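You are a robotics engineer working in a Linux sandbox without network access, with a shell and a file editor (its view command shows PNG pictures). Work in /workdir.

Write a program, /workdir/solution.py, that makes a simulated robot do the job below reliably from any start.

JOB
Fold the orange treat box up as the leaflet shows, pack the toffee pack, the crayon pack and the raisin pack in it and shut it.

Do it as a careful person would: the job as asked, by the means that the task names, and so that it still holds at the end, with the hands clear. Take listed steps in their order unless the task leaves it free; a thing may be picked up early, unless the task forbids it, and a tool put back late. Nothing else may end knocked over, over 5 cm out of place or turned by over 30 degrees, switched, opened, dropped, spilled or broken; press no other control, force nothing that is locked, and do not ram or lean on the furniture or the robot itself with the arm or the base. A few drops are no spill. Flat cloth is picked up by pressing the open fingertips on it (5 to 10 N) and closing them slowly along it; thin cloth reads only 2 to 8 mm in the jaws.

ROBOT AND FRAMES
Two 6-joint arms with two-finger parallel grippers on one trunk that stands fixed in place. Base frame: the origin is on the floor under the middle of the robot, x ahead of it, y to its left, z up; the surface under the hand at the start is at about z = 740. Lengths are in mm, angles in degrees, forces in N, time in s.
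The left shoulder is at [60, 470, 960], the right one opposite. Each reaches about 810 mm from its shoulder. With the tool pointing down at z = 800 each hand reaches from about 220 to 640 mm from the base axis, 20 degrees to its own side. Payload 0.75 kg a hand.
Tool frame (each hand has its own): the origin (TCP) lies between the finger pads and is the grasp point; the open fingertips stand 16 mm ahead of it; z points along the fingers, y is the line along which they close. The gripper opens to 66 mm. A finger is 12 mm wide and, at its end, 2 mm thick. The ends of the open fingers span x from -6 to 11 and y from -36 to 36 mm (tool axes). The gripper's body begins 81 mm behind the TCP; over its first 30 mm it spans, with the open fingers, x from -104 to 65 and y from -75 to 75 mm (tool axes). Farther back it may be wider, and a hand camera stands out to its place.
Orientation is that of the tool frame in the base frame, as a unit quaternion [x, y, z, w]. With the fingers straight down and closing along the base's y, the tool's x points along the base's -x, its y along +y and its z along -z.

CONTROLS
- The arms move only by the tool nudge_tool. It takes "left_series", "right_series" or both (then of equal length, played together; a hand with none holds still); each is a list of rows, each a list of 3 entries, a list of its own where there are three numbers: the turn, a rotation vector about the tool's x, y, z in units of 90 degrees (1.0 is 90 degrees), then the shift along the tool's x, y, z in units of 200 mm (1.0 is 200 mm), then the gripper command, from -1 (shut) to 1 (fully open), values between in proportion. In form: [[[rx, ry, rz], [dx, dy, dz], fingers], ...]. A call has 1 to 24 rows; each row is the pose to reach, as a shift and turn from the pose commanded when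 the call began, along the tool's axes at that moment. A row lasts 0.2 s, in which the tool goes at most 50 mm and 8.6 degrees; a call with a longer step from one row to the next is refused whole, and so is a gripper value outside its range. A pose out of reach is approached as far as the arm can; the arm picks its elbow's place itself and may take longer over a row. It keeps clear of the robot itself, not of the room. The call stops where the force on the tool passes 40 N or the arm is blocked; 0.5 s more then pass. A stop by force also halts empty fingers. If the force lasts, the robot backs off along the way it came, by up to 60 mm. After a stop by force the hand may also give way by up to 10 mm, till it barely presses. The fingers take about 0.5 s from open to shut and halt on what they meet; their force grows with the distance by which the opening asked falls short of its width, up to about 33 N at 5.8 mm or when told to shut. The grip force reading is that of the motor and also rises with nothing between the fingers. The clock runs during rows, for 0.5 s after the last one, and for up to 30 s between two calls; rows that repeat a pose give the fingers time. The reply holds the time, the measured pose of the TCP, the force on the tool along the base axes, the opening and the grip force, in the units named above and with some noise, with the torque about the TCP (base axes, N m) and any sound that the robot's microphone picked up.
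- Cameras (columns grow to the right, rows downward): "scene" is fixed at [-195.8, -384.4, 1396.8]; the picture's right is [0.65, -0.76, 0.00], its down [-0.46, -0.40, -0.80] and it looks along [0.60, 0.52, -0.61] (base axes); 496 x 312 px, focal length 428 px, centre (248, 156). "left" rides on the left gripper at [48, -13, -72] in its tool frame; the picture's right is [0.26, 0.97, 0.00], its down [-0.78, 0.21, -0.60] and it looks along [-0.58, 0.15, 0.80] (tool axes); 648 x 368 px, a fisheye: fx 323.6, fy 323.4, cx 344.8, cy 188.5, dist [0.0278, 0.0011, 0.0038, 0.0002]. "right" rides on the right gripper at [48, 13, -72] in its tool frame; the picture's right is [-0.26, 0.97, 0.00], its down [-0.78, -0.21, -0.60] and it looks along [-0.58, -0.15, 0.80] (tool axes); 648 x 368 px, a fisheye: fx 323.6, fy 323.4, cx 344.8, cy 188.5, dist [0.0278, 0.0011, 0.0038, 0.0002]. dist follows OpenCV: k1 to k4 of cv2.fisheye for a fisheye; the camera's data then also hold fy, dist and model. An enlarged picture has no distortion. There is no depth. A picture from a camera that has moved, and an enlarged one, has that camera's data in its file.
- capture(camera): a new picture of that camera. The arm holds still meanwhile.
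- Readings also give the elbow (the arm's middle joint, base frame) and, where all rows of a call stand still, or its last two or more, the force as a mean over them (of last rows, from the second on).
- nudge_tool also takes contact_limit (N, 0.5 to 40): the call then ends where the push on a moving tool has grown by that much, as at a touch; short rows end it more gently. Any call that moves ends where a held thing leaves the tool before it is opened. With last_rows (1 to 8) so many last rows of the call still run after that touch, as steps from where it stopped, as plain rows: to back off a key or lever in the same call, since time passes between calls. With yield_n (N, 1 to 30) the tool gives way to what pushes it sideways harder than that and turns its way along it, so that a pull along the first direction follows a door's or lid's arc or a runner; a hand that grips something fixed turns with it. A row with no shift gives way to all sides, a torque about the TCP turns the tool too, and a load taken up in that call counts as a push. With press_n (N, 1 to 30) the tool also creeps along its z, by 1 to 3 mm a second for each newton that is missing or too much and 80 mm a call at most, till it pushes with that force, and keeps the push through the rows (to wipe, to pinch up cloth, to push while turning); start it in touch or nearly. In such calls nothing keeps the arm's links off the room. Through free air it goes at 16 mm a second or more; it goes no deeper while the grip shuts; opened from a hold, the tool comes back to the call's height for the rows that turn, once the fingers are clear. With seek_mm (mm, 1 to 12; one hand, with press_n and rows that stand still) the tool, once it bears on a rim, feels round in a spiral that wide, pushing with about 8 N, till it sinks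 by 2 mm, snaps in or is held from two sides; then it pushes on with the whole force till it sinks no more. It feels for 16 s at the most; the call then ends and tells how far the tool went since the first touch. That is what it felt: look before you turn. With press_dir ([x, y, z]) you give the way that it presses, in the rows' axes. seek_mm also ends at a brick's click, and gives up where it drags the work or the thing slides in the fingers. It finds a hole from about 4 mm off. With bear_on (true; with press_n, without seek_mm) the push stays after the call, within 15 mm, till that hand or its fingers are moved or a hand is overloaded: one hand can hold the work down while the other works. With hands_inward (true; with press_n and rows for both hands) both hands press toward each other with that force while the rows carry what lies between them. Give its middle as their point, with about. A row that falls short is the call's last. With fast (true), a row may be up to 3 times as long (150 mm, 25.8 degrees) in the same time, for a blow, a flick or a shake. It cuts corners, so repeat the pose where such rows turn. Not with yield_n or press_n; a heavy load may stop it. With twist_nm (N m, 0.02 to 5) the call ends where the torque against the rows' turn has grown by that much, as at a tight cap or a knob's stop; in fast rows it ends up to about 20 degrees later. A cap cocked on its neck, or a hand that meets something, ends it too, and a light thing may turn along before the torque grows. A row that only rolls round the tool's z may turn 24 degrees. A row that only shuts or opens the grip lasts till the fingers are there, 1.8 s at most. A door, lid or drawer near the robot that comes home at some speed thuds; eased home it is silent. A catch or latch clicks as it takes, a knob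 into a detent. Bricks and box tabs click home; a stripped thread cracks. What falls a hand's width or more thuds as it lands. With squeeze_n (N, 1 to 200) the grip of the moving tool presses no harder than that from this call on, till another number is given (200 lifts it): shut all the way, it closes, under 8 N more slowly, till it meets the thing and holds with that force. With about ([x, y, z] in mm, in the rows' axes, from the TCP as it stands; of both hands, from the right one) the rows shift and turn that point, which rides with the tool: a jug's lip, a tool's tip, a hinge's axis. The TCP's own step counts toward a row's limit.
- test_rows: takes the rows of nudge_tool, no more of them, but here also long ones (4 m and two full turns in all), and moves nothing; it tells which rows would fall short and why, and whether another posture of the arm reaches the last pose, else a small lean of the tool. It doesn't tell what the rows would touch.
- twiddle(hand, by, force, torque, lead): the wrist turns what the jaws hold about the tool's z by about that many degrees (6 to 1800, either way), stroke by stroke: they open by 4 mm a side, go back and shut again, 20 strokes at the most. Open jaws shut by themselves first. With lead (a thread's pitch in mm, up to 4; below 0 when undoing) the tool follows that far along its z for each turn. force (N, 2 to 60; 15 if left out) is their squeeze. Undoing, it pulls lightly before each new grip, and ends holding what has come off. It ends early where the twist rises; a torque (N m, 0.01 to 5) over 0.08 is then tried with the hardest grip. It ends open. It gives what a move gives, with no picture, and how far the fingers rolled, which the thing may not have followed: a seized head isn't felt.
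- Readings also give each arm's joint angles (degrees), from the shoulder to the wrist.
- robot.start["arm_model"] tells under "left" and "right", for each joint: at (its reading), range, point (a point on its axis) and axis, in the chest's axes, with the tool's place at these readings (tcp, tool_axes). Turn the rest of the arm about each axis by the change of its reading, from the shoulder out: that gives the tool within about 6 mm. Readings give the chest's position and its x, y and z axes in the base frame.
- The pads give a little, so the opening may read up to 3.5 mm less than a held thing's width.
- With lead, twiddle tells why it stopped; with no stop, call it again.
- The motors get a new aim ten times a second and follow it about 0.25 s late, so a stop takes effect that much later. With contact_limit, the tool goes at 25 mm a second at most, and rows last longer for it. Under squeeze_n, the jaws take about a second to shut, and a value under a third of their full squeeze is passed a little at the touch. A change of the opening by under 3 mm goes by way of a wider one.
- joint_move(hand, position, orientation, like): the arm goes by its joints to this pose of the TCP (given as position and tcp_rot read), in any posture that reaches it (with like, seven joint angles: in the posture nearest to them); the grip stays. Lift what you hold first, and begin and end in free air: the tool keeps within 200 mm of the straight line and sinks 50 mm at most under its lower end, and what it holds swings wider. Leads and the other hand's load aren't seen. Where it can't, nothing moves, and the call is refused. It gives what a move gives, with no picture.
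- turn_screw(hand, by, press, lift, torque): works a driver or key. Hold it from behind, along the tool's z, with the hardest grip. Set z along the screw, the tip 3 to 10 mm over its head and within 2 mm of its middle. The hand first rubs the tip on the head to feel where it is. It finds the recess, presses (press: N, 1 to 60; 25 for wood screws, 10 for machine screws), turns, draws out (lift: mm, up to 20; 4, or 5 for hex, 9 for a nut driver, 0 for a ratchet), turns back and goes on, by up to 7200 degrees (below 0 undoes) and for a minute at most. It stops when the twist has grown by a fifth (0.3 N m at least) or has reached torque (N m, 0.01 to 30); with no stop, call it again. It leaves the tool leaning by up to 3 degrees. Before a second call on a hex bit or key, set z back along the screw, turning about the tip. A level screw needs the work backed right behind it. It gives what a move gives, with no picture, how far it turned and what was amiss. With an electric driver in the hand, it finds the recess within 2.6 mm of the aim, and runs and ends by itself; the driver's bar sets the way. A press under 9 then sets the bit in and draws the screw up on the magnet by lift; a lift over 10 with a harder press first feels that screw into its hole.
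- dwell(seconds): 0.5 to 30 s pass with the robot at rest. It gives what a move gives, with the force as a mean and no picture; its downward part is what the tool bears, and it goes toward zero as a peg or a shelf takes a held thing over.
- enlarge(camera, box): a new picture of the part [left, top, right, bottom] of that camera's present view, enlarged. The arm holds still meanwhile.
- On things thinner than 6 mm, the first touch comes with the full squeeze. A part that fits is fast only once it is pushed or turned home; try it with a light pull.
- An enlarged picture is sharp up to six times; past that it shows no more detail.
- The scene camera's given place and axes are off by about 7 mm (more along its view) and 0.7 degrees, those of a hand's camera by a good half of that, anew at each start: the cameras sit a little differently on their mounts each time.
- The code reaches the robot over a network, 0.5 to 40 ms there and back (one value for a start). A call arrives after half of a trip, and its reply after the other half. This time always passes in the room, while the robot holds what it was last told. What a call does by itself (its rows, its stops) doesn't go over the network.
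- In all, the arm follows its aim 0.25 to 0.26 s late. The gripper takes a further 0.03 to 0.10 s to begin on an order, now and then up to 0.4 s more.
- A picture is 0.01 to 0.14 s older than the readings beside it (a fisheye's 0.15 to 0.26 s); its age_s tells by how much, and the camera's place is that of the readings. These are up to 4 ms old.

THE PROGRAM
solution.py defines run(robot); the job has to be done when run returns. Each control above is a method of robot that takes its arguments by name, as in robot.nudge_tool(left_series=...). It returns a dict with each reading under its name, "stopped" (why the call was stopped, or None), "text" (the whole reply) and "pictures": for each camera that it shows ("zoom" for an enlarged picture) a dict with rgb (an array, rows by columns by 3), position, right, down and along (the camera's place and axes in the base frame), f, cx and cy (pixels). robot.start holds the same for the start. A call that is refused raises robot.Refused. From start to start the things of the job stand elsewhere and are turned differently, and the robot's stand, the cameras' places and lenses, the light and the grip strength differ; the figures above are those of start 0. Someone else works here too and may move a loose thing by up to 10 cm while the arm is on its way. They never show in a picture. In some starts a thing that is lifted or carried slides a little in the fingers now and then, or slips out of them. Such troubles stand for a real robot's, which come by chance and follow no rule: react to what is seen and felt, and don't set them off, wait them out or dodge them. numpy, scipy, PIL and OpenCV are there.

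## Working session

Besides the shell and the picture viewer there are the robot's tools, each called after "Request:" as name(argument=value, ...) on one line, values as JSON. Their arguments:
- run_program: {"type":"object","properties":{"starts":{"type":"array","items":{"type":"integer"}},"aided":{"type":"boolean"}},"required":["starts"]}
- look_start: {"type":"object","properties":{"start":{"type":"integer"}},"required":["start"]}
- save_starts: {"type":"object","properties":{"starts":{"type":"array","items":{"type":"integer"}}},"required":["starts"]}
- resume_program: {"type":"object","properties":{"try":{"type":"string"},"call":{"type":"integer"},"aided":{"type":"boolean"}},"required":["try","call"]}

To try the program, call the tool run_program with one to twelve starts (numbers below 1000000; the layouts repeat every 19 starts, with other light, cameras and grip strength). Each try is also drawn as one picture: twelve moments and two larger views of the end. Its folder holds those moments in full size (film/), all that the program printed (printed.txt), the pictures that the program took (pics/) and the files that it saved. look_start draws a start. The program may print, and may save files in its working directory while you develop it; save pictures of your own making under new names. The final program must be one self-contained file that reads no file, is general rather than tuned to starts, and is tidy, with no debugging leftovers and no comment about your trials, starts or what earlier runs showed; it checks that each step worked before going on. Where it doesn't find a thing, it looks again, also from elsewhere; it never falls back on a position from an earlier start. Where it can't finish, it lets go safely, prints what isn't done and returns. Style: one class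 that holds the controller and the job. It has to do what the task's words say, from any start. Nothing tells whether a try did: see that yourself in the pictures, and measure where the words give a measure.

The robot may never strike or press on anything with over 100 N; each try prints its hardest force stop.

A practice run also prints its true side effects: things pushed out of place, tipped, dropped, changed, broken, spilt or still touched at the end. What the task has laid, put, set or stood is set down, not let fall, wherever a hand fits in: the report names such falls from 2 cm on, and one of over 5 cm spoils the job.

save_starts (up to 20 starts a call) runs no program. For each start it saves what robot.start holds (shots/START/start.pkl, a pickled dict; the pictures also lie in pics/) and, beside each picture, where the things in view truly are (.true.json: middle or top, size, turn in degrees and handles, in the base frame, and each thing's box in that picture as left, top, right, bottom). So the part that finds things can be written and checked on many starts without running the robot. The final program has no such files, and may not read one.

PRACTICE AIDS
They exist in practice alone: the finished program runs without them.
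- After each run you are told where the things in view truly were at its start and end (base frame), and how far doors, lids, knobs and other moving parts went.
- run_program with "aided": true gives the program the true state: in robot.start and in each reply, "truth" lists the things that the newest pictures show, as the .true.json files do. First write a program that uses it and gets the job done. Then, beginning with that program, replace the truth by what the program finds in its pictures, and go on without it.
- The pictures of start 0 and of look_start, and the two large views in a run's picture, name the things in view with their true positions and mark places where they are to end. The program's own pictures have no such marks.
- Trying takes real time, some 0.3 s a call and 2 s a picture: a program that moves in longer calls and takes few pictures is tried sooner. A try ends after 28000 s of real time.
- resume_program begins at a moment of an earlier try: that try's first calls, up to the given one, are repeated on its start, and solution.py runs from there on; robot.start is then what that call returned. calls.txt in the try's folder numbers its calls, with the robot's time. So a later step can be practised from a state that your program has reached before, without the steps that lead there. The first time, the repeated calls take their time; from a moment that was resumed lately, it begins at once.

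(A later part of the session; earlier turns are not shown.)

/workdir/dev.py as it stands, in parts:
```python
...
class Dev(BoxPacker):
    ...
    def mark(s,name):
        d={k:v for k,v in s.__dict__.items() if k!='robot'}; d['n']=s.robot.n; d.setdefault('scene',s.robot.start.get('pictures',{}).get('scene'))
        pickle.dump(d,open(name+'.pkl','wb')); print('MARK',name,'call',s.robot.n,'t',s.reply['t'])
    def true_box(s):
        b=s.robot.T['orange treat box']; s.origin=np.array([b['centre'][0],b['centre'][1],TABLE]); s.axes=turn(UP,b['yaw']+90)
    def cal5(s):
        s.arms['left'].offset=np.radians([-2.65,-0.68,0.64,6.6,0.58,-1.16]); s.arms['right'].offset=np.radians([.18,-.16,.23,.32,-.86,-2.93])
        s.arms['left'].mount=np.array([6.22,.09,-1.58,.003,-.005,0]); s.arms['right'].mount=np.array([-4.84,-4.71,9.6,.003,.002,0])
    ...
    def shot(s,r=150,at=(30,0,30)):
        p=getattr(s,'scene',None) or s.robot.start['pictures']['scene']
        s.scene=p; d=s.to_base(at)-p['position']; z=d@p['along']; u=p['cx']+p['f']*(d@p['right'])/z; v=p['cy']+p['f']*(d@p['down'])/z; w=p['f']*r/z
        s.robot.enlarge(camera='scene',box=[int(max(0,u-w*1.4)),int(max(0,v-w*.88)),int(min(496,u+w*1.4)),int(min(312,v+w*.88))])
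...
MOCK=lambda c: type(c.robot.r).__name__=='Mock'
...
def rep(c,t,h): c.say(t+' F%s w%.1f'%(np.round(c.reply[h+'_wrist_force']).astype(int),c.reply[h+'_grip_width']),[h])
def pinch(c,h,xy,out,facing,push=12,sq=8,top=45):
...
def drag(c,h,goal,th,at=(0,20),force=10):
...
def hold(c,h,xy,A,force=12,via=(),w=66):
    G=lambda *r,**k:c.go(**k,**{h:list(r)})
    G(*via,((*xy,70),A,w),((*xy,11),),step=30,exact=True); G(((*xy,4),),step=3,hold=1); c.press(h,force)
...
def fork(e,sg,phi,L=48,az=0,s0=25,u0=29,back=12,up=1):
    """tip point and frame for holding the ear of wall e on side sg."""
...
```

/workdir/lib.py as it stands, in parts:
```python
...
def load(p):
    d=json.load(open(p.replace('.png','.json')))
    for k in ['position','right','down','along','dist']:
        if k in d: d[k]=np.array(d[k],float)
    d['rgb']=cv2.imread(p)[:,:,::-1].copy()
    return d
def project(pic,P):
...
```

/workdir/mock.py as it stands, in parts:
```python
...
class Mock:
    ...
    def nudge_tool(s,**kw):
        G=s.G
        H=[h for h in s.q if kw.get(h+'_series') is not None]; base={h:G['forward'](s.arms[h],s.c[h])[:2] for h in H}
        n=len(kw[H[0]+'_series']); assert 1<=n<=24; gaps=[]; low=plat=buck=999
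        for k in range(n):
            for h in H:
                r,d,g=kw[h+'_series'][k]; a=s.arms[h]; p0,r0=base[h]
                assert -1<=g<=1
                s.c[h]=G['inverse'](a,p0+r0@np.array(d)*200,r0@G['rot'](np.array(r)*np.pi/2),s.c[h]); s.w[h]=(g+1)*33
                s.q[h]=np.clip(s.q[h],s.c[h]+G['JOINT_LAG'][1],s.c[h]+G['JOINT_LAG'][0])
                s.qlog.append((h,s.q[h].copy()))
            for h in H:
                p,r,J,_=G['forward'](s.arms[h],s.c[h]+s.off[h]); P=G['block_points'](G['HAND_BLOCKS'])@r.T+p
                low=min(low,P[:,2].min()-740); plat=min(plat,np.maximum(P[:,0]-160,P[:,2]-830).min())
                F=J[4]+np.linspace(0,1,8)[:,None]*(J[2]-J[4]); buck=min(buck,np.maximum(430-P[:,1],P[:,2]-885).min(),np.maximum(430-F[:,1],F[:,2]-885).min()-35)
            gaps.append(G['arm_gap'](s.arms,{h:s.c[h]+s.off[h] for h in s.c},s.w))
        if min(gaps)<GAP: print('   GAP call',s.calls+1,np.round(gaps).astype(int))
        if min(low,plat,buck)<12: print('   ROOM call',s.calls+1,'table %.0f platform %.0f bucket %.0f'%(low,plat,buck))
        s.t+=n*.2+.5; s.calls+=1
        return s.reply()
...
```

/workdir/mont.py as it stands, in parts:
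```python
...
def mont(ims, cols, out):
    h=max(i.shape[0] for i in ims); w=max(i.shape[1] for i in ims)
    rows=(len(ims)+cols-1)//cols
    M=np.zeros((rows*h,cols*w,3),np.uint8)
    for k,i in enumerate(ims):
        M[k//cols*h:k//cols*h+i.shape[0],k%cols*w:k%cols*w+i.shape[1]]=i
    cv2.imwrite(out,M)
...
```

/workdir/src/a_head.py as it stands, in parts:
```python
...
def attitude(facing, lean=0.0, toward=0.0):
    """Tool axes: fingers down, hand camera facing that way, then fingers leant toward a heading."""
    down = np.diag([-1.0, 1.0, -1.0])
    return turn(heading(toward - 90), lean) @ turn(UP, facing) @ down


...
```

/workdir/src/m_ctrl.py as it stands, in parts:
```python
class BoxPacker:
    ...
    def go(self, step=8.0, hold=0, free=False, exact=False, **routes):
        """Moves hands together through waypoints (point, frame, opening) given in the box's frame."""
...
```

View /workdir/start0/pics/000_scene.png

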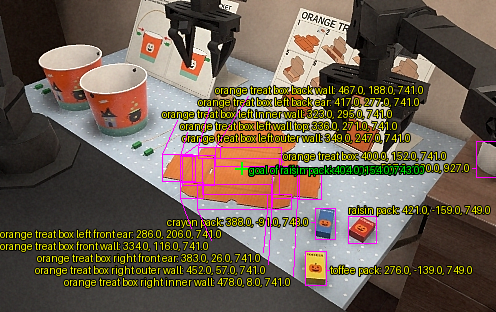

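View /workdir/runs/032_start5/film.png

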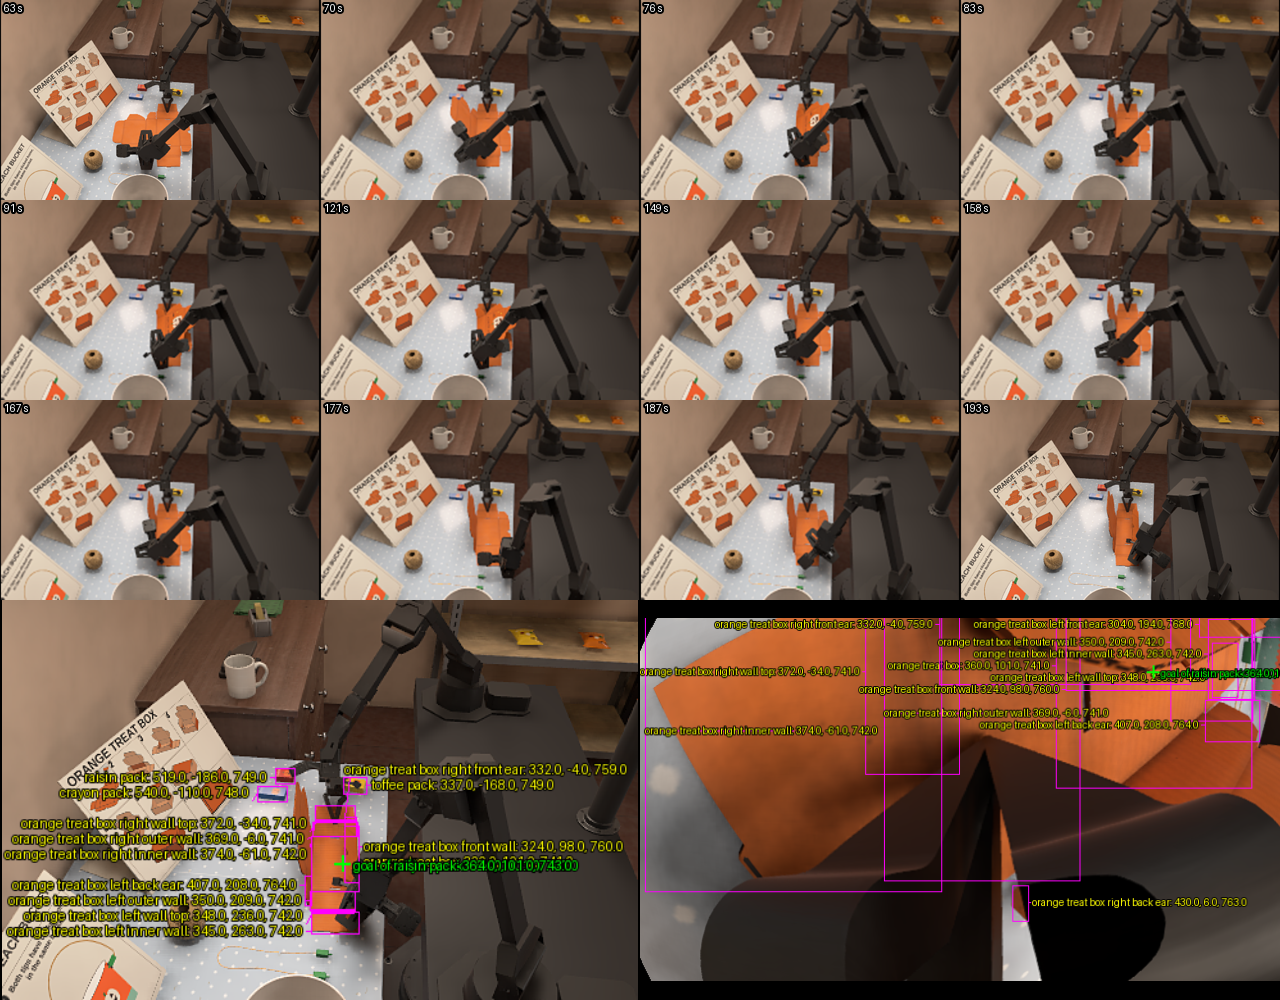

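```bash
cd /workdir && rm -f v/a.png && python3 mont.py v/a.png 3 0.6 runs/004_start18/pics/0{06,09,13,14,17,18}_zoom.png; cat mont.py; cat lib.py; cat vis0.py; cat kin.py
```

```text
import sys, cv2, numpy as np, pickle
def mont(ims, cols, out):
    h=max(i.shape[0] for i in ims); w=max(i.shape[1] for i in ims)
    rows=(len(ims)+cols-1)//cols
    M=np.zeros((rows*h,cols*w,3),np.uint8)
    for k,i in enumerate(ims):
        M[k//cols*h:k//cols*h+i.shape[0],k%cols*w:k%cols*w+i.shape[1]]=i
    cv2.imwrite(out,M)
if __name__=='__main__':
    out=sys.argv[1]; cols=int(sys.argv[2]); sc=float(sys.argv[3])
    ims=[]
    for p in sys.argv[4:]:
        i=cv2.imread(p); i=cv2.resize(i,None,fx=sc,fy=sc,interpolation=cv2.INTER_AREA if sc<1 else cv2.INTER_CUBIC)
        cv2.putText(i,p[-24:],(3,12),0,0.4,(0,255,0),1)
        ims.append(i)
    mont(ims,cols,out)
import json,cv2,numpy as np
def load(p):
    d=json.load(open(p.replace('.png','.json')))
    for k in ['position','right','down','along','dist']:
        if k in d: d[k]=np.array(d[k],float)
    d['rgb']=cv2.imread(p)[:,:,::-1].copy()
    return d
def project(pic,P):
    P=np.asarray(P,float)-pic['position']
    x=P@pic['right'];y=P@pic['down'];z=P@pic['along']
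    if pic.get('model')=='fisheye':
        r=np.hypot(x,y)+1e-9; t=np.arctan2(r,z); k=pic['dist']
        td=t*(1+k[0]*t**2+k[1]*t**4+k[2]*t**6+k[3]*t**8)
        return np.stack([pic['cx']+pic['f']*td*x/r,pic['cy']+pic['fy']*td*y/r],-1)
    z=np.maximum(z,1e-6)
    return np.stack([pic['cx']+pic['f']*x/z,pic['cy']+pic.get('fy',pic['f'])*y/z],-1)
def rect(pic,c,th,xr,yr,res,z):
    # rows: -x (back on top), cols: -y
    xs=np.arange(xr[1],xr[0],-res); ys=np.arange(yr[1],yr[0],-res)
    X,Y=np.meshgrid(xs,ys,indexing='ij')
    t=np.radians(th)
    P=np.stack([c[0]+X*np.cos(t)-Y*np.sin(t),c[1]+X*np.sin(t)+Y*np.cos(t),np.full_like(X,z)],-1)
    uv=project(pic,P).astype(np.float32)-0.5
    im=cv2.remap(pic['rgb'],uv[...,0],uv[...,1],cv2.INTER_CUBIC)
    h,w=pic['rgb'].shape[:2]
    ok=(uv[...,0]>1)&(uv[...,0]<w-2)&(uv[...,1]>1)&(uv[...,1]<h-2)
    return im,ok
import numpy as np,cv2
from lib import *
from kin0 import rot
from scipy import ndimage as ndi
HALF=[(-89.5,0),(-91,5.5),(-95,9.3),(-100,10.7),(-100,81.7),(-98.5,81.7),(-96.5,104),(-81,128.3),(-57.5,128.3),(-54,124.5),(-54,81),(-51.5,81),(-51.5,84),(-52.7,90),(-52.7,134),(-48.7,134),(-45.8,187.5),(-9.7,187.5),(-8,190.5),
(8,190.5),(9.7,187.5),(45.8,187.5),(48.7,134),(52.7,134),(52.7,90),(51.5,84),(51.5,81),(54,81),(54,124.5),(57.5,128.3),(81,128.3),(96.5,104),(98.5,81.7),(101,81.7),(101,73),(102.5,73),(104,79),(109,86),(118,95),(130,104),(145,112.6),(179,112.6),(194,73.5),(201,73.5),(201,68.2),(221,68.2),(229,67.5),(236,63),(241,56),(242.7,46),(242.7,0)]
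OUT=np.array(HALF+[(x,-y) for x,y in HALF[-2:0:-1]],float)
def samples(step=4):
    P=[];N=[]
    for a,b in zip(OUT,np.roll(OUT,-1,0)):
        L=np.linalg.norm(b-a); 
        if L<6: continue
        n=max(1,int(L/step)); d=(b-a)/L
        for t in (np.arange(n)+.5)/n:
            p=a+(b-a)*t
            if 50<abs(p[0])<56 and 78<abs(p[1])<124: continue
            if 98<p[0]<108 and abs(p[1])<92: continue
            P.append(p);N.append([-d[1],d[0]])
    return np.array(P),np.array(N)
def orange(rgb):
    f=rgb.astype(np.float32); return (f[...,0]-f[...,2])
def campose(pic,x):
    q=dict(pic); R=rot(x[3:]/100)
    q['position']=pic['position']+x[:3]
    for k in('right','down','along'): q[k]=R@pic[k]
    return q
def fit(pic,c,th,ranges=(30,20,12,8,5,3,3,3),x=None,z=742,dbg=None):
    P,N=samples(); t=np.radians(th); R=np.array([[np.cos(t),-np.sin(t)],[np.sin(t),np.cos(t)]])
    W=np.c_[P@R.T+c[:2],np.full(len(P),z)]; WN=np.c_[N@R.T,np.zeros(len(P))]; WT=np.cross(WN,[0,0,1])
    O=cv2.GaussianBlur(orange(pic['rgb']),(0,0),0.7); V=pic['rgb'].max(2).astype(np.float32); h,w=O.shape
    x=np.zeros(6) if x is None else x.copy()
    for rg in ranges:
        q=campose(pic,x); u=project(q,W); tt=project(q,W+WT)-u; n=np.c_[-tt[:,1],tt[:,0]]; n/=np.linalg.norm(n,axis=1)[:,None]
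        n*=np.sign(((project(q,W+WN)-u)*n).sum(1))[:,None]
        s=np.arange(-rg-3,rg+3.1,0.5); S=u[:,None]+n[:,None]*s[None,:,None]-0.5
        o=ndi.map_coordinates(O,[S[...,1],S[...,0]],order=1,cval=np.nan); v=ndi.map_coordinates(V,[S[...,1],S[...,0]],order=1,cval=np.nan)
        g=(o[:,4:-8]-o[:,8:-4]); good=(o[:,:-12]>50)&(o[:,12:]<30)&(v[:,12:]>90)
        g=np.nan_to_num(np.where(good,g,0)); k=g.argmax(1); i=np.arange(len(k)); ok=(g[i,k]>20)&(k>0)&(k<g.shape[1]-1)
        k=k.clip(1,g.shape[1]-2); a,b,cc=g[i,k-1],g[i,k],g[i,k+1]
        d=s[6:-6][k]+0.5*np.clip(0.5*(a-cc)/(a-2*b+cc-1e-6),-.5,.5)
        tgt=(u+n*d[:,None])[ok]; nn=n[ok]
        f=lambda x:((project(campose(pic,x),W[ok])-tgt)*nn).sum(1)
        for it in range(6):
            r=f(x); Jm=np.array([(f(x+np.eye(6)[j]*.01)-r)/.01 for j in range(6)]).T
            wt=1/(1+(r/(rg/5))**2); H=Jm.T@(Jm*wt[:,None])+np.eye(6)*0.002*rg
            x=x-np.linalg.solve(H,Jm.T@(wt*r)+0.002*rg*x)
    r=f(x)
    return x,int((abs(r)<1).sum()),len(r),np.median(abs(r)),np.sqrt(np.diag(np.linalg.inv(H)))*0.4
import pickle,numpy as np,glob
exec(open('src/a_head.py').read())
np.set_printoptions(precision=0,suppress=True,linewidth=200)
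S=pickle.load(open('shots/5/start.pkl','rb')); AR={h:make_arm(S,h) for h in HANDS}
def ik(h,tip,R):
    a=AR[h]; tip=np.array(tip,float); out=[]
    for q4 in (0,1.2,-1.2):
      for q6 in (0,2,-2):
        q=a.rest.copy(); q[3]=q4; q[5]=q6; q[1]=.6; q[4]=1.0
        q=inverse(a,tip-R@TIP,R,q)
        if q is None: continue
        q=(q+np.pi)%(2*np.pi)-np.pi
        if np.all(q>JOINT_LOW) and np.all(q<JOINT_HIGH) and not any(np.abs(q-o).max()<.05 for o in out): out.append(q)
    return out
def show(h,tip,*att):
    print(h,tip,att,[np.degrees(q) for q in ik(h,tip,attitude(*att))])
```

View /workdir/v/a.png

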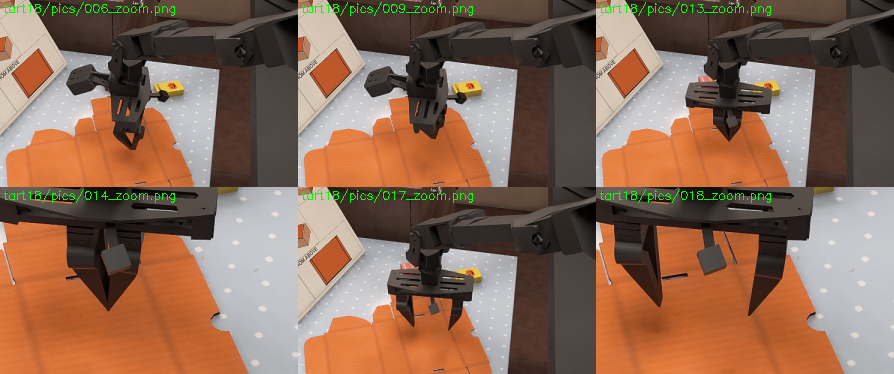

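```bash
cd /workdir && rm -f v/a.png && python3 mont.py v/a.png 4 0.7 runs/003_start18/pics/0{01,02,03,04,05,06,07,08,09,10,11,12}_zoom.png
```

```text
(no output)
```

View /workdir/v/a.png

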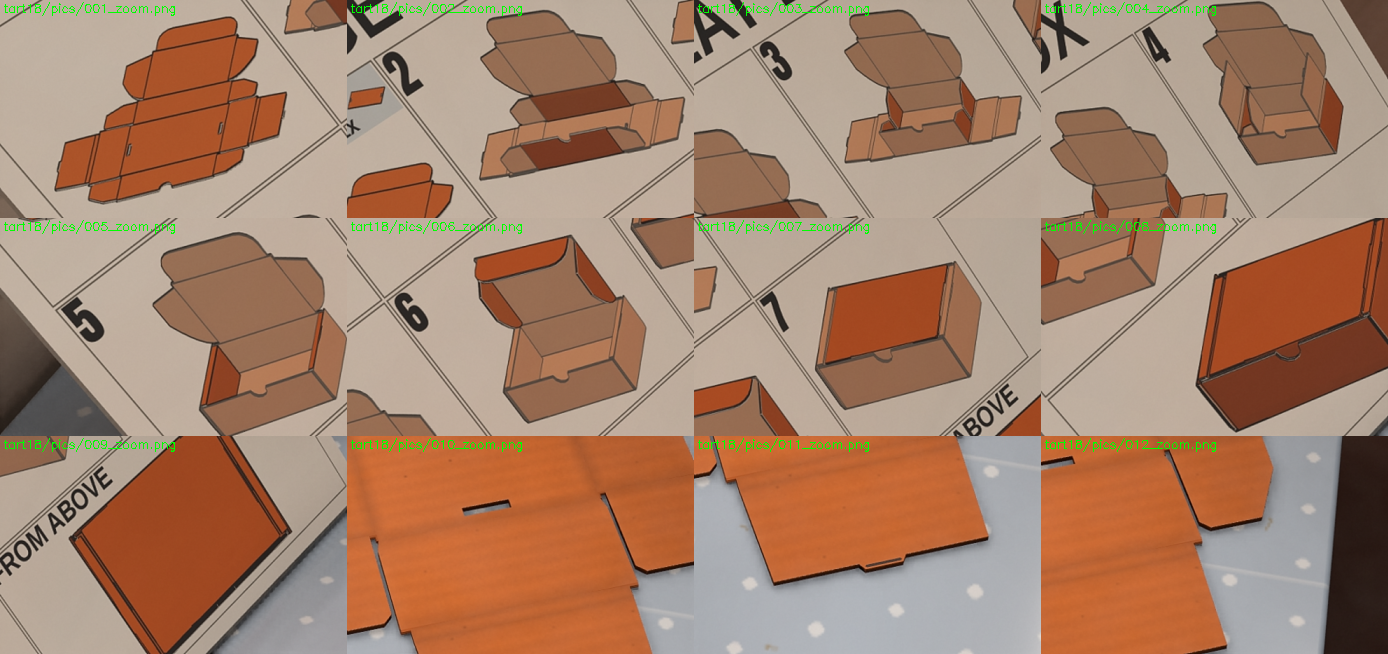

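```bash
cd /workdir
python3 - <<'E'
import json,numpy as np
T={}
for c in ['scene','left','right']:
    for t in json.load(open(f'shots/5/pics/000_{c}.true.json'))['things']: T[t['name']]=t
for k in list(T)[:3]+['orange treat box lid','toffee pack']: print({a:b for a,b in T[k].items() if a!='box'})
print(list(T))
for n in range(19):
    T={}
    for c in ['scene','left','right']:
        for t in json.load(open(f'shots/{n}/pics/000_{c}.true.json'))['things']: T[t['name']]=t
    b=T['orange treat box']
    print(n,'box',np.round(b['centre'][:2]),round((b['yaw']+270)%360-180),' '.join('%s(%d,%d,%d)'%(k[:3],*T[k]['centre'][:2],T[k]['yaw']) for k in T if 'orange' not in k and 'centre' in T[k] and 'yaw' in T[k]))
E
cat ex/e11.py ex/e12.py | head -60
```

```text
{'name': 'orange treat box', 'centre': [399.0, 89.0, 741.0], 'size': [166.0, 103.0, 3.0], 'yaw': -88.0, 'tilt': 0, 'foot_top_z': [740.0, 743.0]}
{'name': 'toffee pack', 'centre': [337.0, -168.0, 749.0], 'size': [36.0, 62.0, 18.0], 'yaw': -99.0, 'tilt': 0, 'foot_top_z': [740.0, 758.0]}
{'name': 'orange treat box inside', 'top': [403.0, 89.0, 743.0], 'size': [122.0, 76.0], 'yaw': -88.0}
{'name': 'orange treat box lid', 'centre': [549.0, 94.0, 741.0], 'moves': 'turns', 'axis': [0.04, -1.0, 0.0], 'pivot': [499.0, 92.0, 741.0], 'now': -0.0, 'shut_open': [90.0, 0.0]}
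{'name': 'toffee pack', 'centre': [337.0, -168.0, 749.0], 'size': [36.0, 62.0, 18.0], 'yaw': -99.0, 'tilt': 0, 'foot_top_z': [740.0, 758.0]}
['orange treat box', 'toffee pack', 'orange treat box inside', 'crayon pack', 'raisin pack', 'orange treat box back wall', 'orange treat box front wall', 'orange treat box left outer wall', 'orange treat box left back ear', 'orange treat box left front ear', 'orange treat box left wall top', 'orange treat box right outer wall', 'orange treat box left inner wall', 'orange treat box right back ear', 'orange treat box right front ear', 'orange treat box lid']
0 box [400. 152.] 28 tof(276,-139,-56) cra(388,-91,-65) rai(421,-159,-90) mug(597,-330,-160)
1 box [301. 156.] 10 tof(288,-147,-65) cra(526,-20,-84) rai(424,-157,-95) mug(597,-330,-160)
2 box [371. 100.] 9 tof(311,-162,-96) cra(408,-173,-83) rai(524,-33,-93)
3 box [320.  91.] 26 tof(257,-163,-57) cra(524,-23,-87) rai(493,-107,-101)
4 box [372. 101.] -27 tof(262,-110,-96) cra(360,-141,-96) rai(453,-165,-65) mug(597,-330,-160)
5 box [399.  89.] 2 tof(337,-168,-99) cra(540,-110,-93) rai(519,-186,-90)
6 box [328. 157.] 12 tof(278,-51,-117) cra(499,-18,-91) rai(533,-128,-53)
7 box [365. 108.] -19 tof(254,-112,-90) cra(421,-116,-88) rai(532,-90,-81)
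8 box [352.  73.] -30 tof(312,-162,-100) cra(414,-150,-97) rai(518,-164,-94) mug(597,-330,-160)
9 box [369. 139.] -15 tof(252,-88,-97) cra(417,-76,-103) rai(502,-163,-93)
10 box [360. 168.] -8 tof(399,-58,-65) cra(266,-131,-116) rai(449,-165,-70)
11 box [286. 144.] 15 tof(308,-170,-78) cra(485,-4,-99) rai(398,-101,-114)
12 box [370. 160.] -31 tof(265,-41,-109) cra(376,-33,-120) rai(449,-144,-105) bal(572,298,-93) mug(597,-330,-160) han(309,392,0)
13 box [300. 144.] -26 tof(253,-137,-102) cra(499,-55,-62) rai(516,-132,-66)
14 box [356.  96.] -20 tof(309,-141,-112) cra(405,-117,-81) rai(536,-151,-73) mug(597,-330,-160)
15 box [362. 140.] 32 tof(264,-43,-58) cra(347,-158,-88) rai(516,-125,-96)
16 box [438. 126.] 16 tof(367,-118,-93) cra(462,-114,-107) rai(552,-127,-109)
17 box [337. 163.] 13 tof(303,-159,-89) cra(469,-44,-103) rai(549,-149,-64)
18 box [406. 111.] 26 tof(359,-102,-63) cra(472,-165,-81) rai(488,-102,-63) mug(647,-330,-160)
def run(robot):
    c=Dev(robot,state='/workdir/runs/027_start5/held.pkl'); h='left'
    tb=(lambda:None) if MOCK(c) else c.true_box
    for e in (1,-1):
        fk=lambda a:fork(e,1,a,45,np.interp(a,(0,60),(-15*(e<0),0)))
        p,A=fk(0)
        c.go(step=30,left=[((p[0],130,80),A,16)])
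        c.go(step=20,exact=True,left=[((p[0]-35*A[0,2],134,16),)]); rep(c,'pre',h)
        c.go(step=4,hold=1,left=[(p+[0,17,3],)]); rep(c,'half',h)
        c.go(step=4,hold=1,left=[(p+[0,2,4],)]); rep(c,'in',h)
        c.go(step=5,hold=2,left=[(p+[0,0,2],A,1)]); rep(c,'grip',h); c.mark('grip%d'%e)
        for lo,hi in ((10,30),(40,60),(70,90),(100,120),(130,150),(160,170),(175,180)):
            c.go(step=14,hold=1,left=[fk(a) for a in np.arange(lo,hi+1,5)]); rep(c,'to %d'%hi,h); print('      ',c.reply['left_wrist_torque'])
        c.go(step=14,hold=1,left=[fk(a) for a in range(170,89,-10)]); rep(c,'back',h)
        p,A=fk(90); c.go(step=10,hold=1,left=[(p,A,40)]); c.go(step=15,left=[(p-A[:,2]*70,)]); rep(c,'off',h); c.mark('wall%d'%e)
        if e==1: c.go(step=30,left=[((0,150,90),fork(-1,1,90,45)[1]),((-40,150,90),fork(-1,1,45,45)[1])])
def run(robot):
    c=Dev(robot,state='/workdir/runs/028_start5/grip1.pkl'); h='left'; e=1
    if not MOCK(c): c.robot.capture(camera='scene')
    def fk(a,lead=15):
        return fork(e,1,a,45)[0], fork(e,1,min(a+lead*min(1,a/20),185),45)[1]
    for lo,hi in ((10,30),(40,60),(70,90),(100,120),(130,150)):
        c.go(step=14,hold=1,left=[fk(a) for a in np.arange(lo,hi+1,5)]); rep(c,'to %d'%hi,h); print('      ',c.reply['left_wrist_torque'])
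    c.go(step=12,hold=1,right=[((0,-123,10),),((0,-145,25),)]); rep(c,'free','right')
    P=(51.5,-66,1.5); W=lambda a,off=3,r=40:arc(P,0,r,a,off)
    c.go(step=20,hold=1,right=[((45,-145,55),),(W(115,6),)]); rep(c,'above','right')
    c.go(step=6,hold=1,right=[(W(a),) for a in range(120,161,10)]); rep(c,'on','right'); c.shot()
    p,A=fk(150); c.go(step=10,hold=1,left=[(p,A,16)]); c.go(step=15,left=[(p-A[:,2]*60,)]); rep(c,'L off','right')
    c.arms['right'].push=-22*UP*(not MOCK(c)); c.go(step=4,hold=3,right=[(W(175),)]); rep(c,'flat','right'); c.shot(); c.mark('flat')
    c.arms['right'].push=np.zeros(3); c.go(step=8,hold=1,right=[(W(a),) for a in range(170,79,-10)]); rep(c,'back','right')
    c.go(step=15,hold=1,right=[((70,-150,70),)]); c.shot(); rep(c,'off','right'); c.mark('wall1')
```

```bash
cd /workdir && cat ex/e10.py; grep -l "drag(" ex/*; cat ex/e7.py | head -20; cat runs/027_start5/printed.txt | head -30
```

```text
def run(robot):
    c=Dev(robot); c.cal5(); c.true_box(); h='left'
    tb=(lambda:None) if MOCK(c) else c.true_box

    drag(c,h,(340,128),0,force=15)
    pinch(c,h,(70,68),90,0,12,8,38); tb()
    pinch(c,h,(-70,68),90,0,12,8,38); tb()
    p,A=fork(1,1,0,45)
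    c.swing(h,(76,150,110),A,(13,38,114,-104,-48,129))
    hold(c,'right',(0,-122),attitude(0,40,90),15,via=[((0,-150,150),)],w=0); tb(); c.mark('held')
    for e in (1,-1):
        fk=lambda a:fork(e,1,a,45,np.interp(a,(0,60),(-15*(e<0),0)))
        p,A=fk(0)
        c.go(step=30,left=[((p[0],130,80),A,24)])
        c.go(step=20,exact=True,left=[((p[0]-35*A[0,2],130,15),)]); rep(c,'pre',h)
        c.go(step=6,hold=1,left=[(p+[0,6,3],),(p,)]); rep(c,'in',h)
        c.go(step=5,hold=2,left=[(p,A,1)]); rep(c,'grip',h); c.mark('grip%d'%e)
        for lo,hi in ((10,30),(40,60),(70,90),(100,120),(130,150),(160,170),(175,180)):
            c.go(step=14,hold=1,left=[fk(a) for a in np.arange(lo,hi+1,5)]); rep(c,'to %d'%hi,h); print('      ',c.reply['left_wrist_torque'])
        c.go(step=14,hold=1,left=[fk(a) for a in range(170,89,-10)]); rep(c,'back',h)
        p,A=fk(90); c.go(step=10,hold=1,left=[(p,A,40)]); c.go(step=15,left=[(p-A[:,2]*70,)]); rep(c,'off',h); c.mark('wall%d'%e)
        if e==1: c.go(step=30,left=[((0,160,90),fork(-1,1,90,45)[1]),((-40,160,90),fork(-1,1,45,45)[1])])
ex/e10.py
ex/e6.py
ex/e9.py
def run(robot):
    c=Dev(robot,state='/workdir/runs/023_start5/wing.pkl'); h='left'
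    tb=(lambda:None) if MOCK(c) else c.true_box
    pinch(c,h,(-70,68),90,0,12,8,38); tb()
    A=attitude(0,48,-90); c.go(step=30,left=[((-82,145,50),A,30)])
    hold(c,'right',(5,-20),attitude(70,35,70)); tb()
    A=attitude(0,48,-90); E=(-82,80,1.5); P=np.array([-51.5,0,1.5])
    c.go(step=20,exact=True,left=[((-82,145,30),A,30),(arc(E,90,58,33),)])
    g=arc(E,90,30,42); c.go(step=5,left=[(g,)])
    c.options=dict(squeeze_n=200); c.go(step=5,hold=3,left=[(g,A,0)]); rep(c,'grip',h)
    c.go(step=8,hold=1,left=[(P+turn((0,1,0),a)@(g-P),turn((0,1,0),a*.5)@A) for a in range(10,71,10)]); rep(c,'up',h)
    p,R=c.pose(h); p=c.to_box(p); R=c.axes.T@R
    c.go(step=6,hold=1,left=[(p,None,40)]); c.go(step=15,left=[(p-R[:,2]*50,)]); rep(c,'off',h)
    unhold(c,'right'); B=attitude(45,40,45); P=(-51.5,-28,1.5)
    c.go(step=30,right=[((-120,-40,60),B,0)]); tb()
    hold(c,'left',(92,5),attitude(0),15,via=[((20,100,110),)]); tb(); c.mark('swap'); h='right'
    c.go(step=15,exact=True,right=[((-108,-28,8),)])
    for lo,hi in ((20,60),(68,95),(103,115),(123,140),(148,160),(168,174)):
        c.go(step=6,hold=1,right=wallpath(P,180,lo,hi)); rep(c,'to %d'%hi,h)
        if hi==115: unhold(c,'left'); c.go(step=30,left=[((90,110,90),)])
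4 pressed F[ 1 -4 22] w65.6 L[-0.3 19.8  3.9] e[-0.3 -0.2  0.9] box[0. 0. 1.] 0 t0 
5 dragged F[ 5 -5  8] w65.6 L[ 2.2 21.2  4.1] e[2.5 1.5 1.1] box[14. -8.  1.] 1 t0 
6 up F[-1  1 -3] w65.9 L[ 0.2 17.4 54.7] e[ 0.5 -2.4  1.7] box[13. -8.  1.] 1 t0 
13 squeeze F[-2  4 14] w57.3 L[70.6 98.2  3. ] e[0.6 1.7 0.8] box[0. 0. 2.] 0 t0 
14 tilted F[ 0 11 22] w53.8 L[70.5 86.  20.3] e[ 0.5 -3.3 -1.3] box[ 3. -8.  2.] 3 t0 lbe=45
16 away F[ 4 -4 -1] w65.9 L[69.8 98.9 71.9] e[-0.2  0.5 -0.9] box[ 4. -9.  2.] 2 t0 lbe=19
24 squeeze F[-2  6 18] w59.2 L[-68.4  99.8   2.6] e[1.6 3.3 0.3] box[0. 1. 2.] -0 t0 lbe=19
25 tilted F[-1 12 24] w53.1 L[-68.   87.7  21. ] e[ 2.  -1.6 -0.6] box[ 2. -0.  2.] 2 t0 lfe=47 lbe=19
27 away F[ 2 -4  0] w65.9 L[-67.  96.  75.] e[ 3.  -2.4  2.2] box[ 3. -3.  2.] 2 t0 lfe=20 lbe=19
MARK held call 34 t 50.9
39 pre F[-2  0 -1] w24.6 L[ 75.9 130.9  13.7] e[-0.6  0.9 -1.3] box[-0. -1.  1.] -0 t0 lbe=19 rt=1
   ! 40 stops so far: 1, the hardest at 40 N | stopped in row 8 (left hand): the force on the tool passed its limit at 40 N (the readings are from after the stop); the commanded pose is now the measured one
Traceback (most recent call last):
  File "solution.py", line 423, in run
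    c.go(step=6,hold=1,left=[(p+[0,6,3],),(p,)]); rep(c,'in',h)
    ~~~~^^^^^^^^^^^^^^^^^^^^^^^^^^^^^^^^^^^^^^^^
  File "solution.py", line 296, in go
    self.follow(paths, hold=max(hold, int(exact)), free=free or exact)
    ~~~~~~~~~~~^^^^^^^^^^^^^^^^^^^^^^^^^^^^^^^^^^^^^^^^^^^^^^^^^^^^^^^
  File "solution.py", line 225, in follow
    self.send(tracks)
    ~~~~~~~~~^^^^^^^^
  File "solution.py", line 206, in send
    raise GiveUp("a move was cut short: %s" % (self.reply["stopped"] or "out of reach"))
<run_path>.GiveUp: a move was cut short: stopped in row 8 (left hand): the force on the tool passed its limit at 40 N (the readings are from after the stop); the commanded pose is now the measured one
```

```bash
cd /workdir && cat >> dev.py <<'E'
def crank(c,e,top=170,h='left'):
    fk=lambda a:fork(e,1,a,np.interp(a,(0,60,120,170),(45,38,38,45)),np.interp(a,(60,140),(0,-14*(e<0))),up=-1)
    p,A=fk(0)
    c.go(step=30,left=[((p[0],134,60),A,16)])
    c.go(step=20,exact=True,left=[((p[0],134,16),)])
    c.go(step=4,hold=1,left=[(p+[0,17,3],),(p+[0,2,4],)]); rep(c,'in',h)
    c.options=dict(squeeze_n=200); c.go(step=5,hold=2,left=[(p+[0,0,2],A,0)]); rep(c,'grip',h)
    for lo,hi in ((10,60),(70,120),(130,top)):
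        c.go(step=14,hold=1,left=[fk(a) for a in np.arange(lo,hi+1,5)]); rep(c,'to %d'%hi,h)
    c.go(step=14,hold=1,left=[fk(a) for a in range(140,79,-10)])
    p,A=fk(80); c.go(step=10,hold=3,left=[(p,A,30)])
    c.go(step=15,left=[(p-A[:,2]*70+[0,0,20],)]); rep(c,'off',h)
E
cat > ex/e15.py <<'E'
def run(robot):
    c=Dev(robot); c.cal5(); c.true_box(); h='left'
    tb=(lambda:None) if MOCK(c) else c.true_box
    drag(c,h,(360,128),0,force=15)
    pinch(c,h,(70,68),90,0,12,8,38); tb()
    pinch(c,h,(-70,68),90,0,12,8,38); tb()
    pinch(c,h,(25,126),90,0,12,8,38); tb()
    c.go(step=30,left=[((60,135,80),fork(-1,1,0,45,up=-1)[1],16),((60,135,80),fork(-1,1,90,38,up=-1)[1]),((70,135,70),fork(1,1,0,45,up=-1)[1])])
    hold(c,'right',(0,-135),attitude(0,40,90),15,via=[((0,-150,150),)],w=0); tb(); c.mark('held')
    crank(c,1); tb(); c.mark('wall1')
    crank(c,-1); tb(); c.mark('walls'); c.shot()
E
./b ex/e15.py && python3 mock.py 5 | grep -v "^[0-9]"
```

```text
   ROOM call 30 table 80 platform 168 bucket -10
   ROOM call 31 table 70 platform 142 bucket -15
   ROOM call 34 table -4 platform 129 bucket 443
MARK held call 34 t 55.6
   ROOM call 36 table 19 platform 152 bucket -4
   ROOM call 37 table 19 platform 150 bucket 0
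   ROOM call 44 table 50 platform 162 bucket -12
MARK wall1 call 44 t 79.6
   ROOM call 45 table 63 platform 46 bucket -14
   ROOM call 46 table 21 platform 50 bucket -8
   ROOM call 47 table 21 platform 49 bucket -4
   ROOM call 54 table 48 platform 69 bucket -8
MARK walls call 54 t 106.2
mock ok t=106 calls=54 pics=1
left [ 11.   9.  66. -33.  29. -75.] [ 61.  55. 145.  95.  88. 141.]
right [ 47.  15.  56.  -0.  27. -13.] [56. 46. 97. 72. 88. 56.]
```

```bash
cd /workdir && python3 - <<'E'
import json,glob,numpy as np,cv2
from lib import *
S={}
for f in glob.glob('shots/*/pics/*.true.json')+glob.glob('runs/*/pics/*.true.json'):
    for t in json.load(open(f))['things']:
        if 'orange' not in t['name'] and 'pack' not in t['name']: S.setdefault(t['name'],set()).add((f.split('/')[1],str(t.get('centre')),str(t.get('size'))))
for k,v in S.items(): print(k,sorted(v)[:8])
from mont import mont
ims=[]
for n in range(19):
    p=load(f'shots/{n}/pics/000_scene.png'); im=cv2.resize(p['rgb'][:,:,::-1],None,fx=.62,fy=.62,interpolation=cv2.INTER_AREA)
    for z,col in((740,(0,255,0)),(885,(255,0,0))):
        for y in (430,):
            u=project(p,[[x,y,z] for x in (200,300,400,500,600)])*.62
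            cv2.polylines(im,[u.astype(np.int32)],False,col,1)
            for q in u: cv2.circle(im,tuple(q.astype(int)),2,col,-1)
    cv2.putText(im,str(n),(3,14),0,.5,(0,255,255),1); ims.append(im)
mont(ims,5,'v/a.png')
E
```

```text
mug [('0', '[597.0, -330.0, 927.0]', '[116.0, 78.0, 95.0]'), ('1', '[597.0, -330.0, 927.0]', '[116.0, 78.0, 95.0]'), ('12', '[597.0, -330.0, 927.0]', '[116.0, 78.0, 95.0]'), ('14', '[597.0, -330.0, 927.0]', '[116.0, 78.0, 95.0]'), ('18', '[647.0, -330.0, 927.0]', '[116.0, 78.0, 95.0]'), ('4', '[597.0, -330.0, 927.0]', '[116.0, 78.0, 95.0]'), ('8', '[597.0, -330.0, 927.0]', '[116.0, 78.0, 95.0]')]
ball of twine [('12', '[572.0, 298.0, 776.0]', '[74.0, 74.0, 72.0]')]
tipped twine [('12', '[420.0, 416.0, 742.0]', 'None')]
handle tip [('12', '[309.0, 392.0, 746.0]', '[12.0, 12.0, 31.0]')]
```

View /workdir/v/a.png

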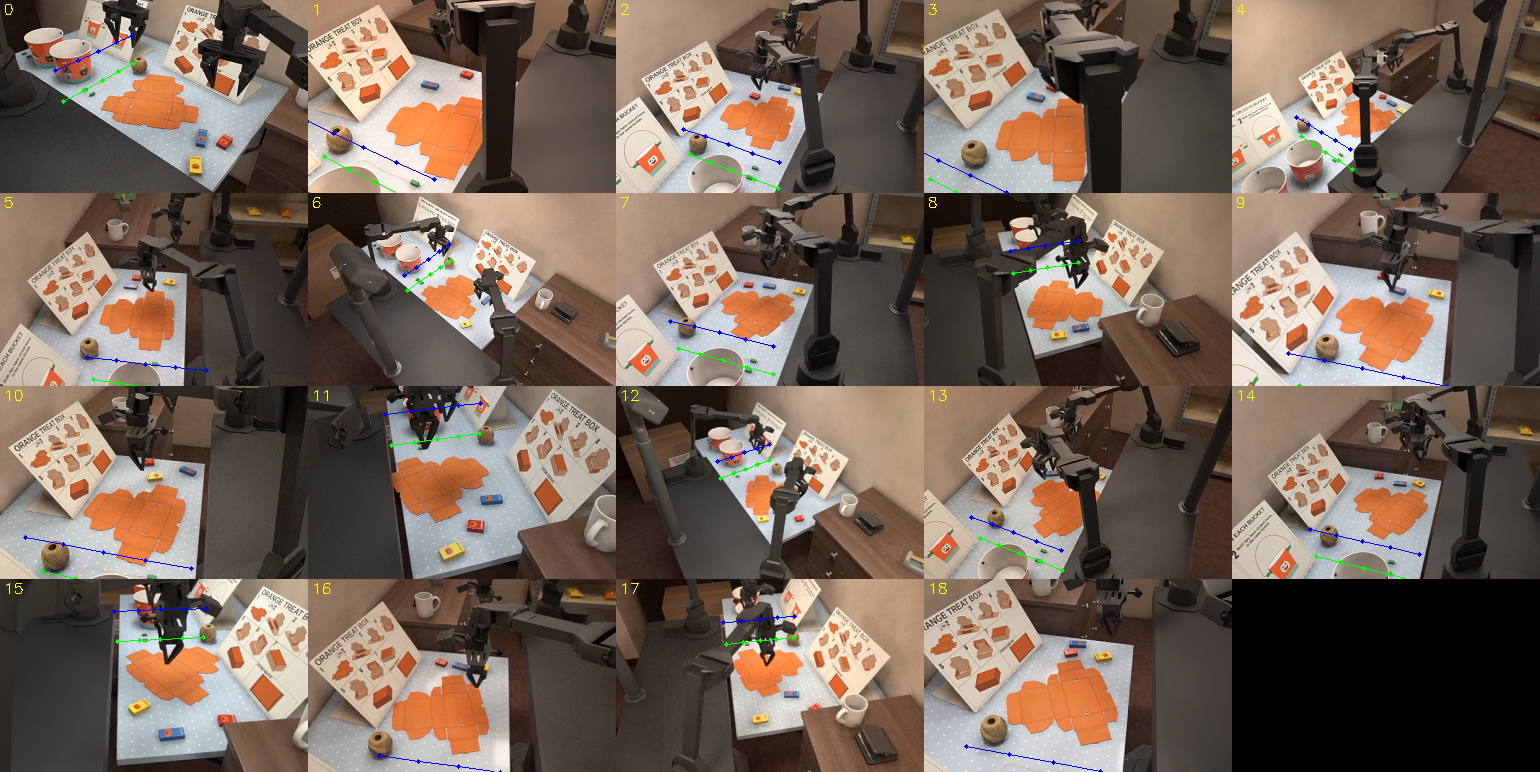

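```bash
cd /workdir && python3 - <<'E'
s=open('dev.py').read()
s=s.replace("""    c.go(step=15,left=[(p-A[:,2]*70+[0,0,20],)]); rep(c,'off',h)
""","""    c.go(step=15,left=[(p+[0,4,10],),(p+[12*(e>0),22,70],),(p+[18*(e>0),28,110],)]); rep(c,'off',h)
""")
s=s.replace("    c.go(step=30,left=[((p[0],134,60),A,16)])\n    c.go(step=20,exact=True,left=[((p[0],134,16),)])\n    c.go(step=4,hold=1,left=[(p+[0,17,3],),(p+[0,2,4],)]); rep(c,'in',h)\n    c.options","    c.go(step=30,left=[((p[0],125,100),A,16),((p[0],134,50),)])\n    c.go(step=20,exact=True,left=[((p[0],134,16),)])\n    c.go(step=4,hold=1,left=[(p+[0,17,3],),(p+[0,2,4],)]); rep(c,'in',h)\n    c.options")
s=s.replace("    p,A=fk(0)\n    c.go(step=30,left=[((p[0],125,100)","    p,A=fk(0)\n    if e<0: c.go(step=30,left=[((20,130,130),)])\n    c.go(step=30,left=[((p[0],125,100)")
open('dev.py','w').write(s)
m=open('mock.py').read()
m=m.replace("if min(low,plat,buck)<12:","if low<-6 or plat<12 or buck<0:")
open('mock.py','w').write(m)
E
cat > ex/e15.py <<'E'
def run(robot):
    c=Dev(robot); c.cal5(); c.true_box(); h='left'
    tb=(lambda:None) if MOCK(c) else c.true_box
    drag(c,h,(362,120),0,force=15)
    pinch(c,h,(70,68),90,0,12,8,38); tb()
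    pinch(c,h,(-70,68),90,0,12,8,38); tb()
    pinch(c,h,(25,126),90,0,12,8,38); tb()
    c.go(step=30,left=[((60,100,110),fork(-1,1,0,45,up=-1)[1],16),((60,100,110),fork(-1,1,90,38,up=-1)[1]),((70,110,110),fork(1,1,0,45,up=-1)[1])])
    hold(c,'right',(0,-135),attitude(0,40,90),15,via=[((0,-150,150),)],w=0); tb(); c.mark('held')
    crank(c,1); tb(); c.mark('wall1')
    crank(c,-1); tb(); c.mark('walls'); c.shot()
E
./b ex/e15.py && python3 mock.py 5 | grep -v "^[0-9]"
```

```text
MARK held call 34 t 55.0
   ROOM call 36 table 19 platform 154 bucket -0
MARK wall1 call 44 t 79.8
   ROOM call 47 table 21 platform 53 bucket -1
MARK walls call 55 t 108.1
mock ok t=108 calls=55 pics=1
left [ 12.   3.  63. -33.  30. -75.] [ 62.  57. 144.  96.  90. 151.]
right [ 46.  15.  58.  -0.  28. -15.] [55. 45. 98. 73. 88. 55.]
```

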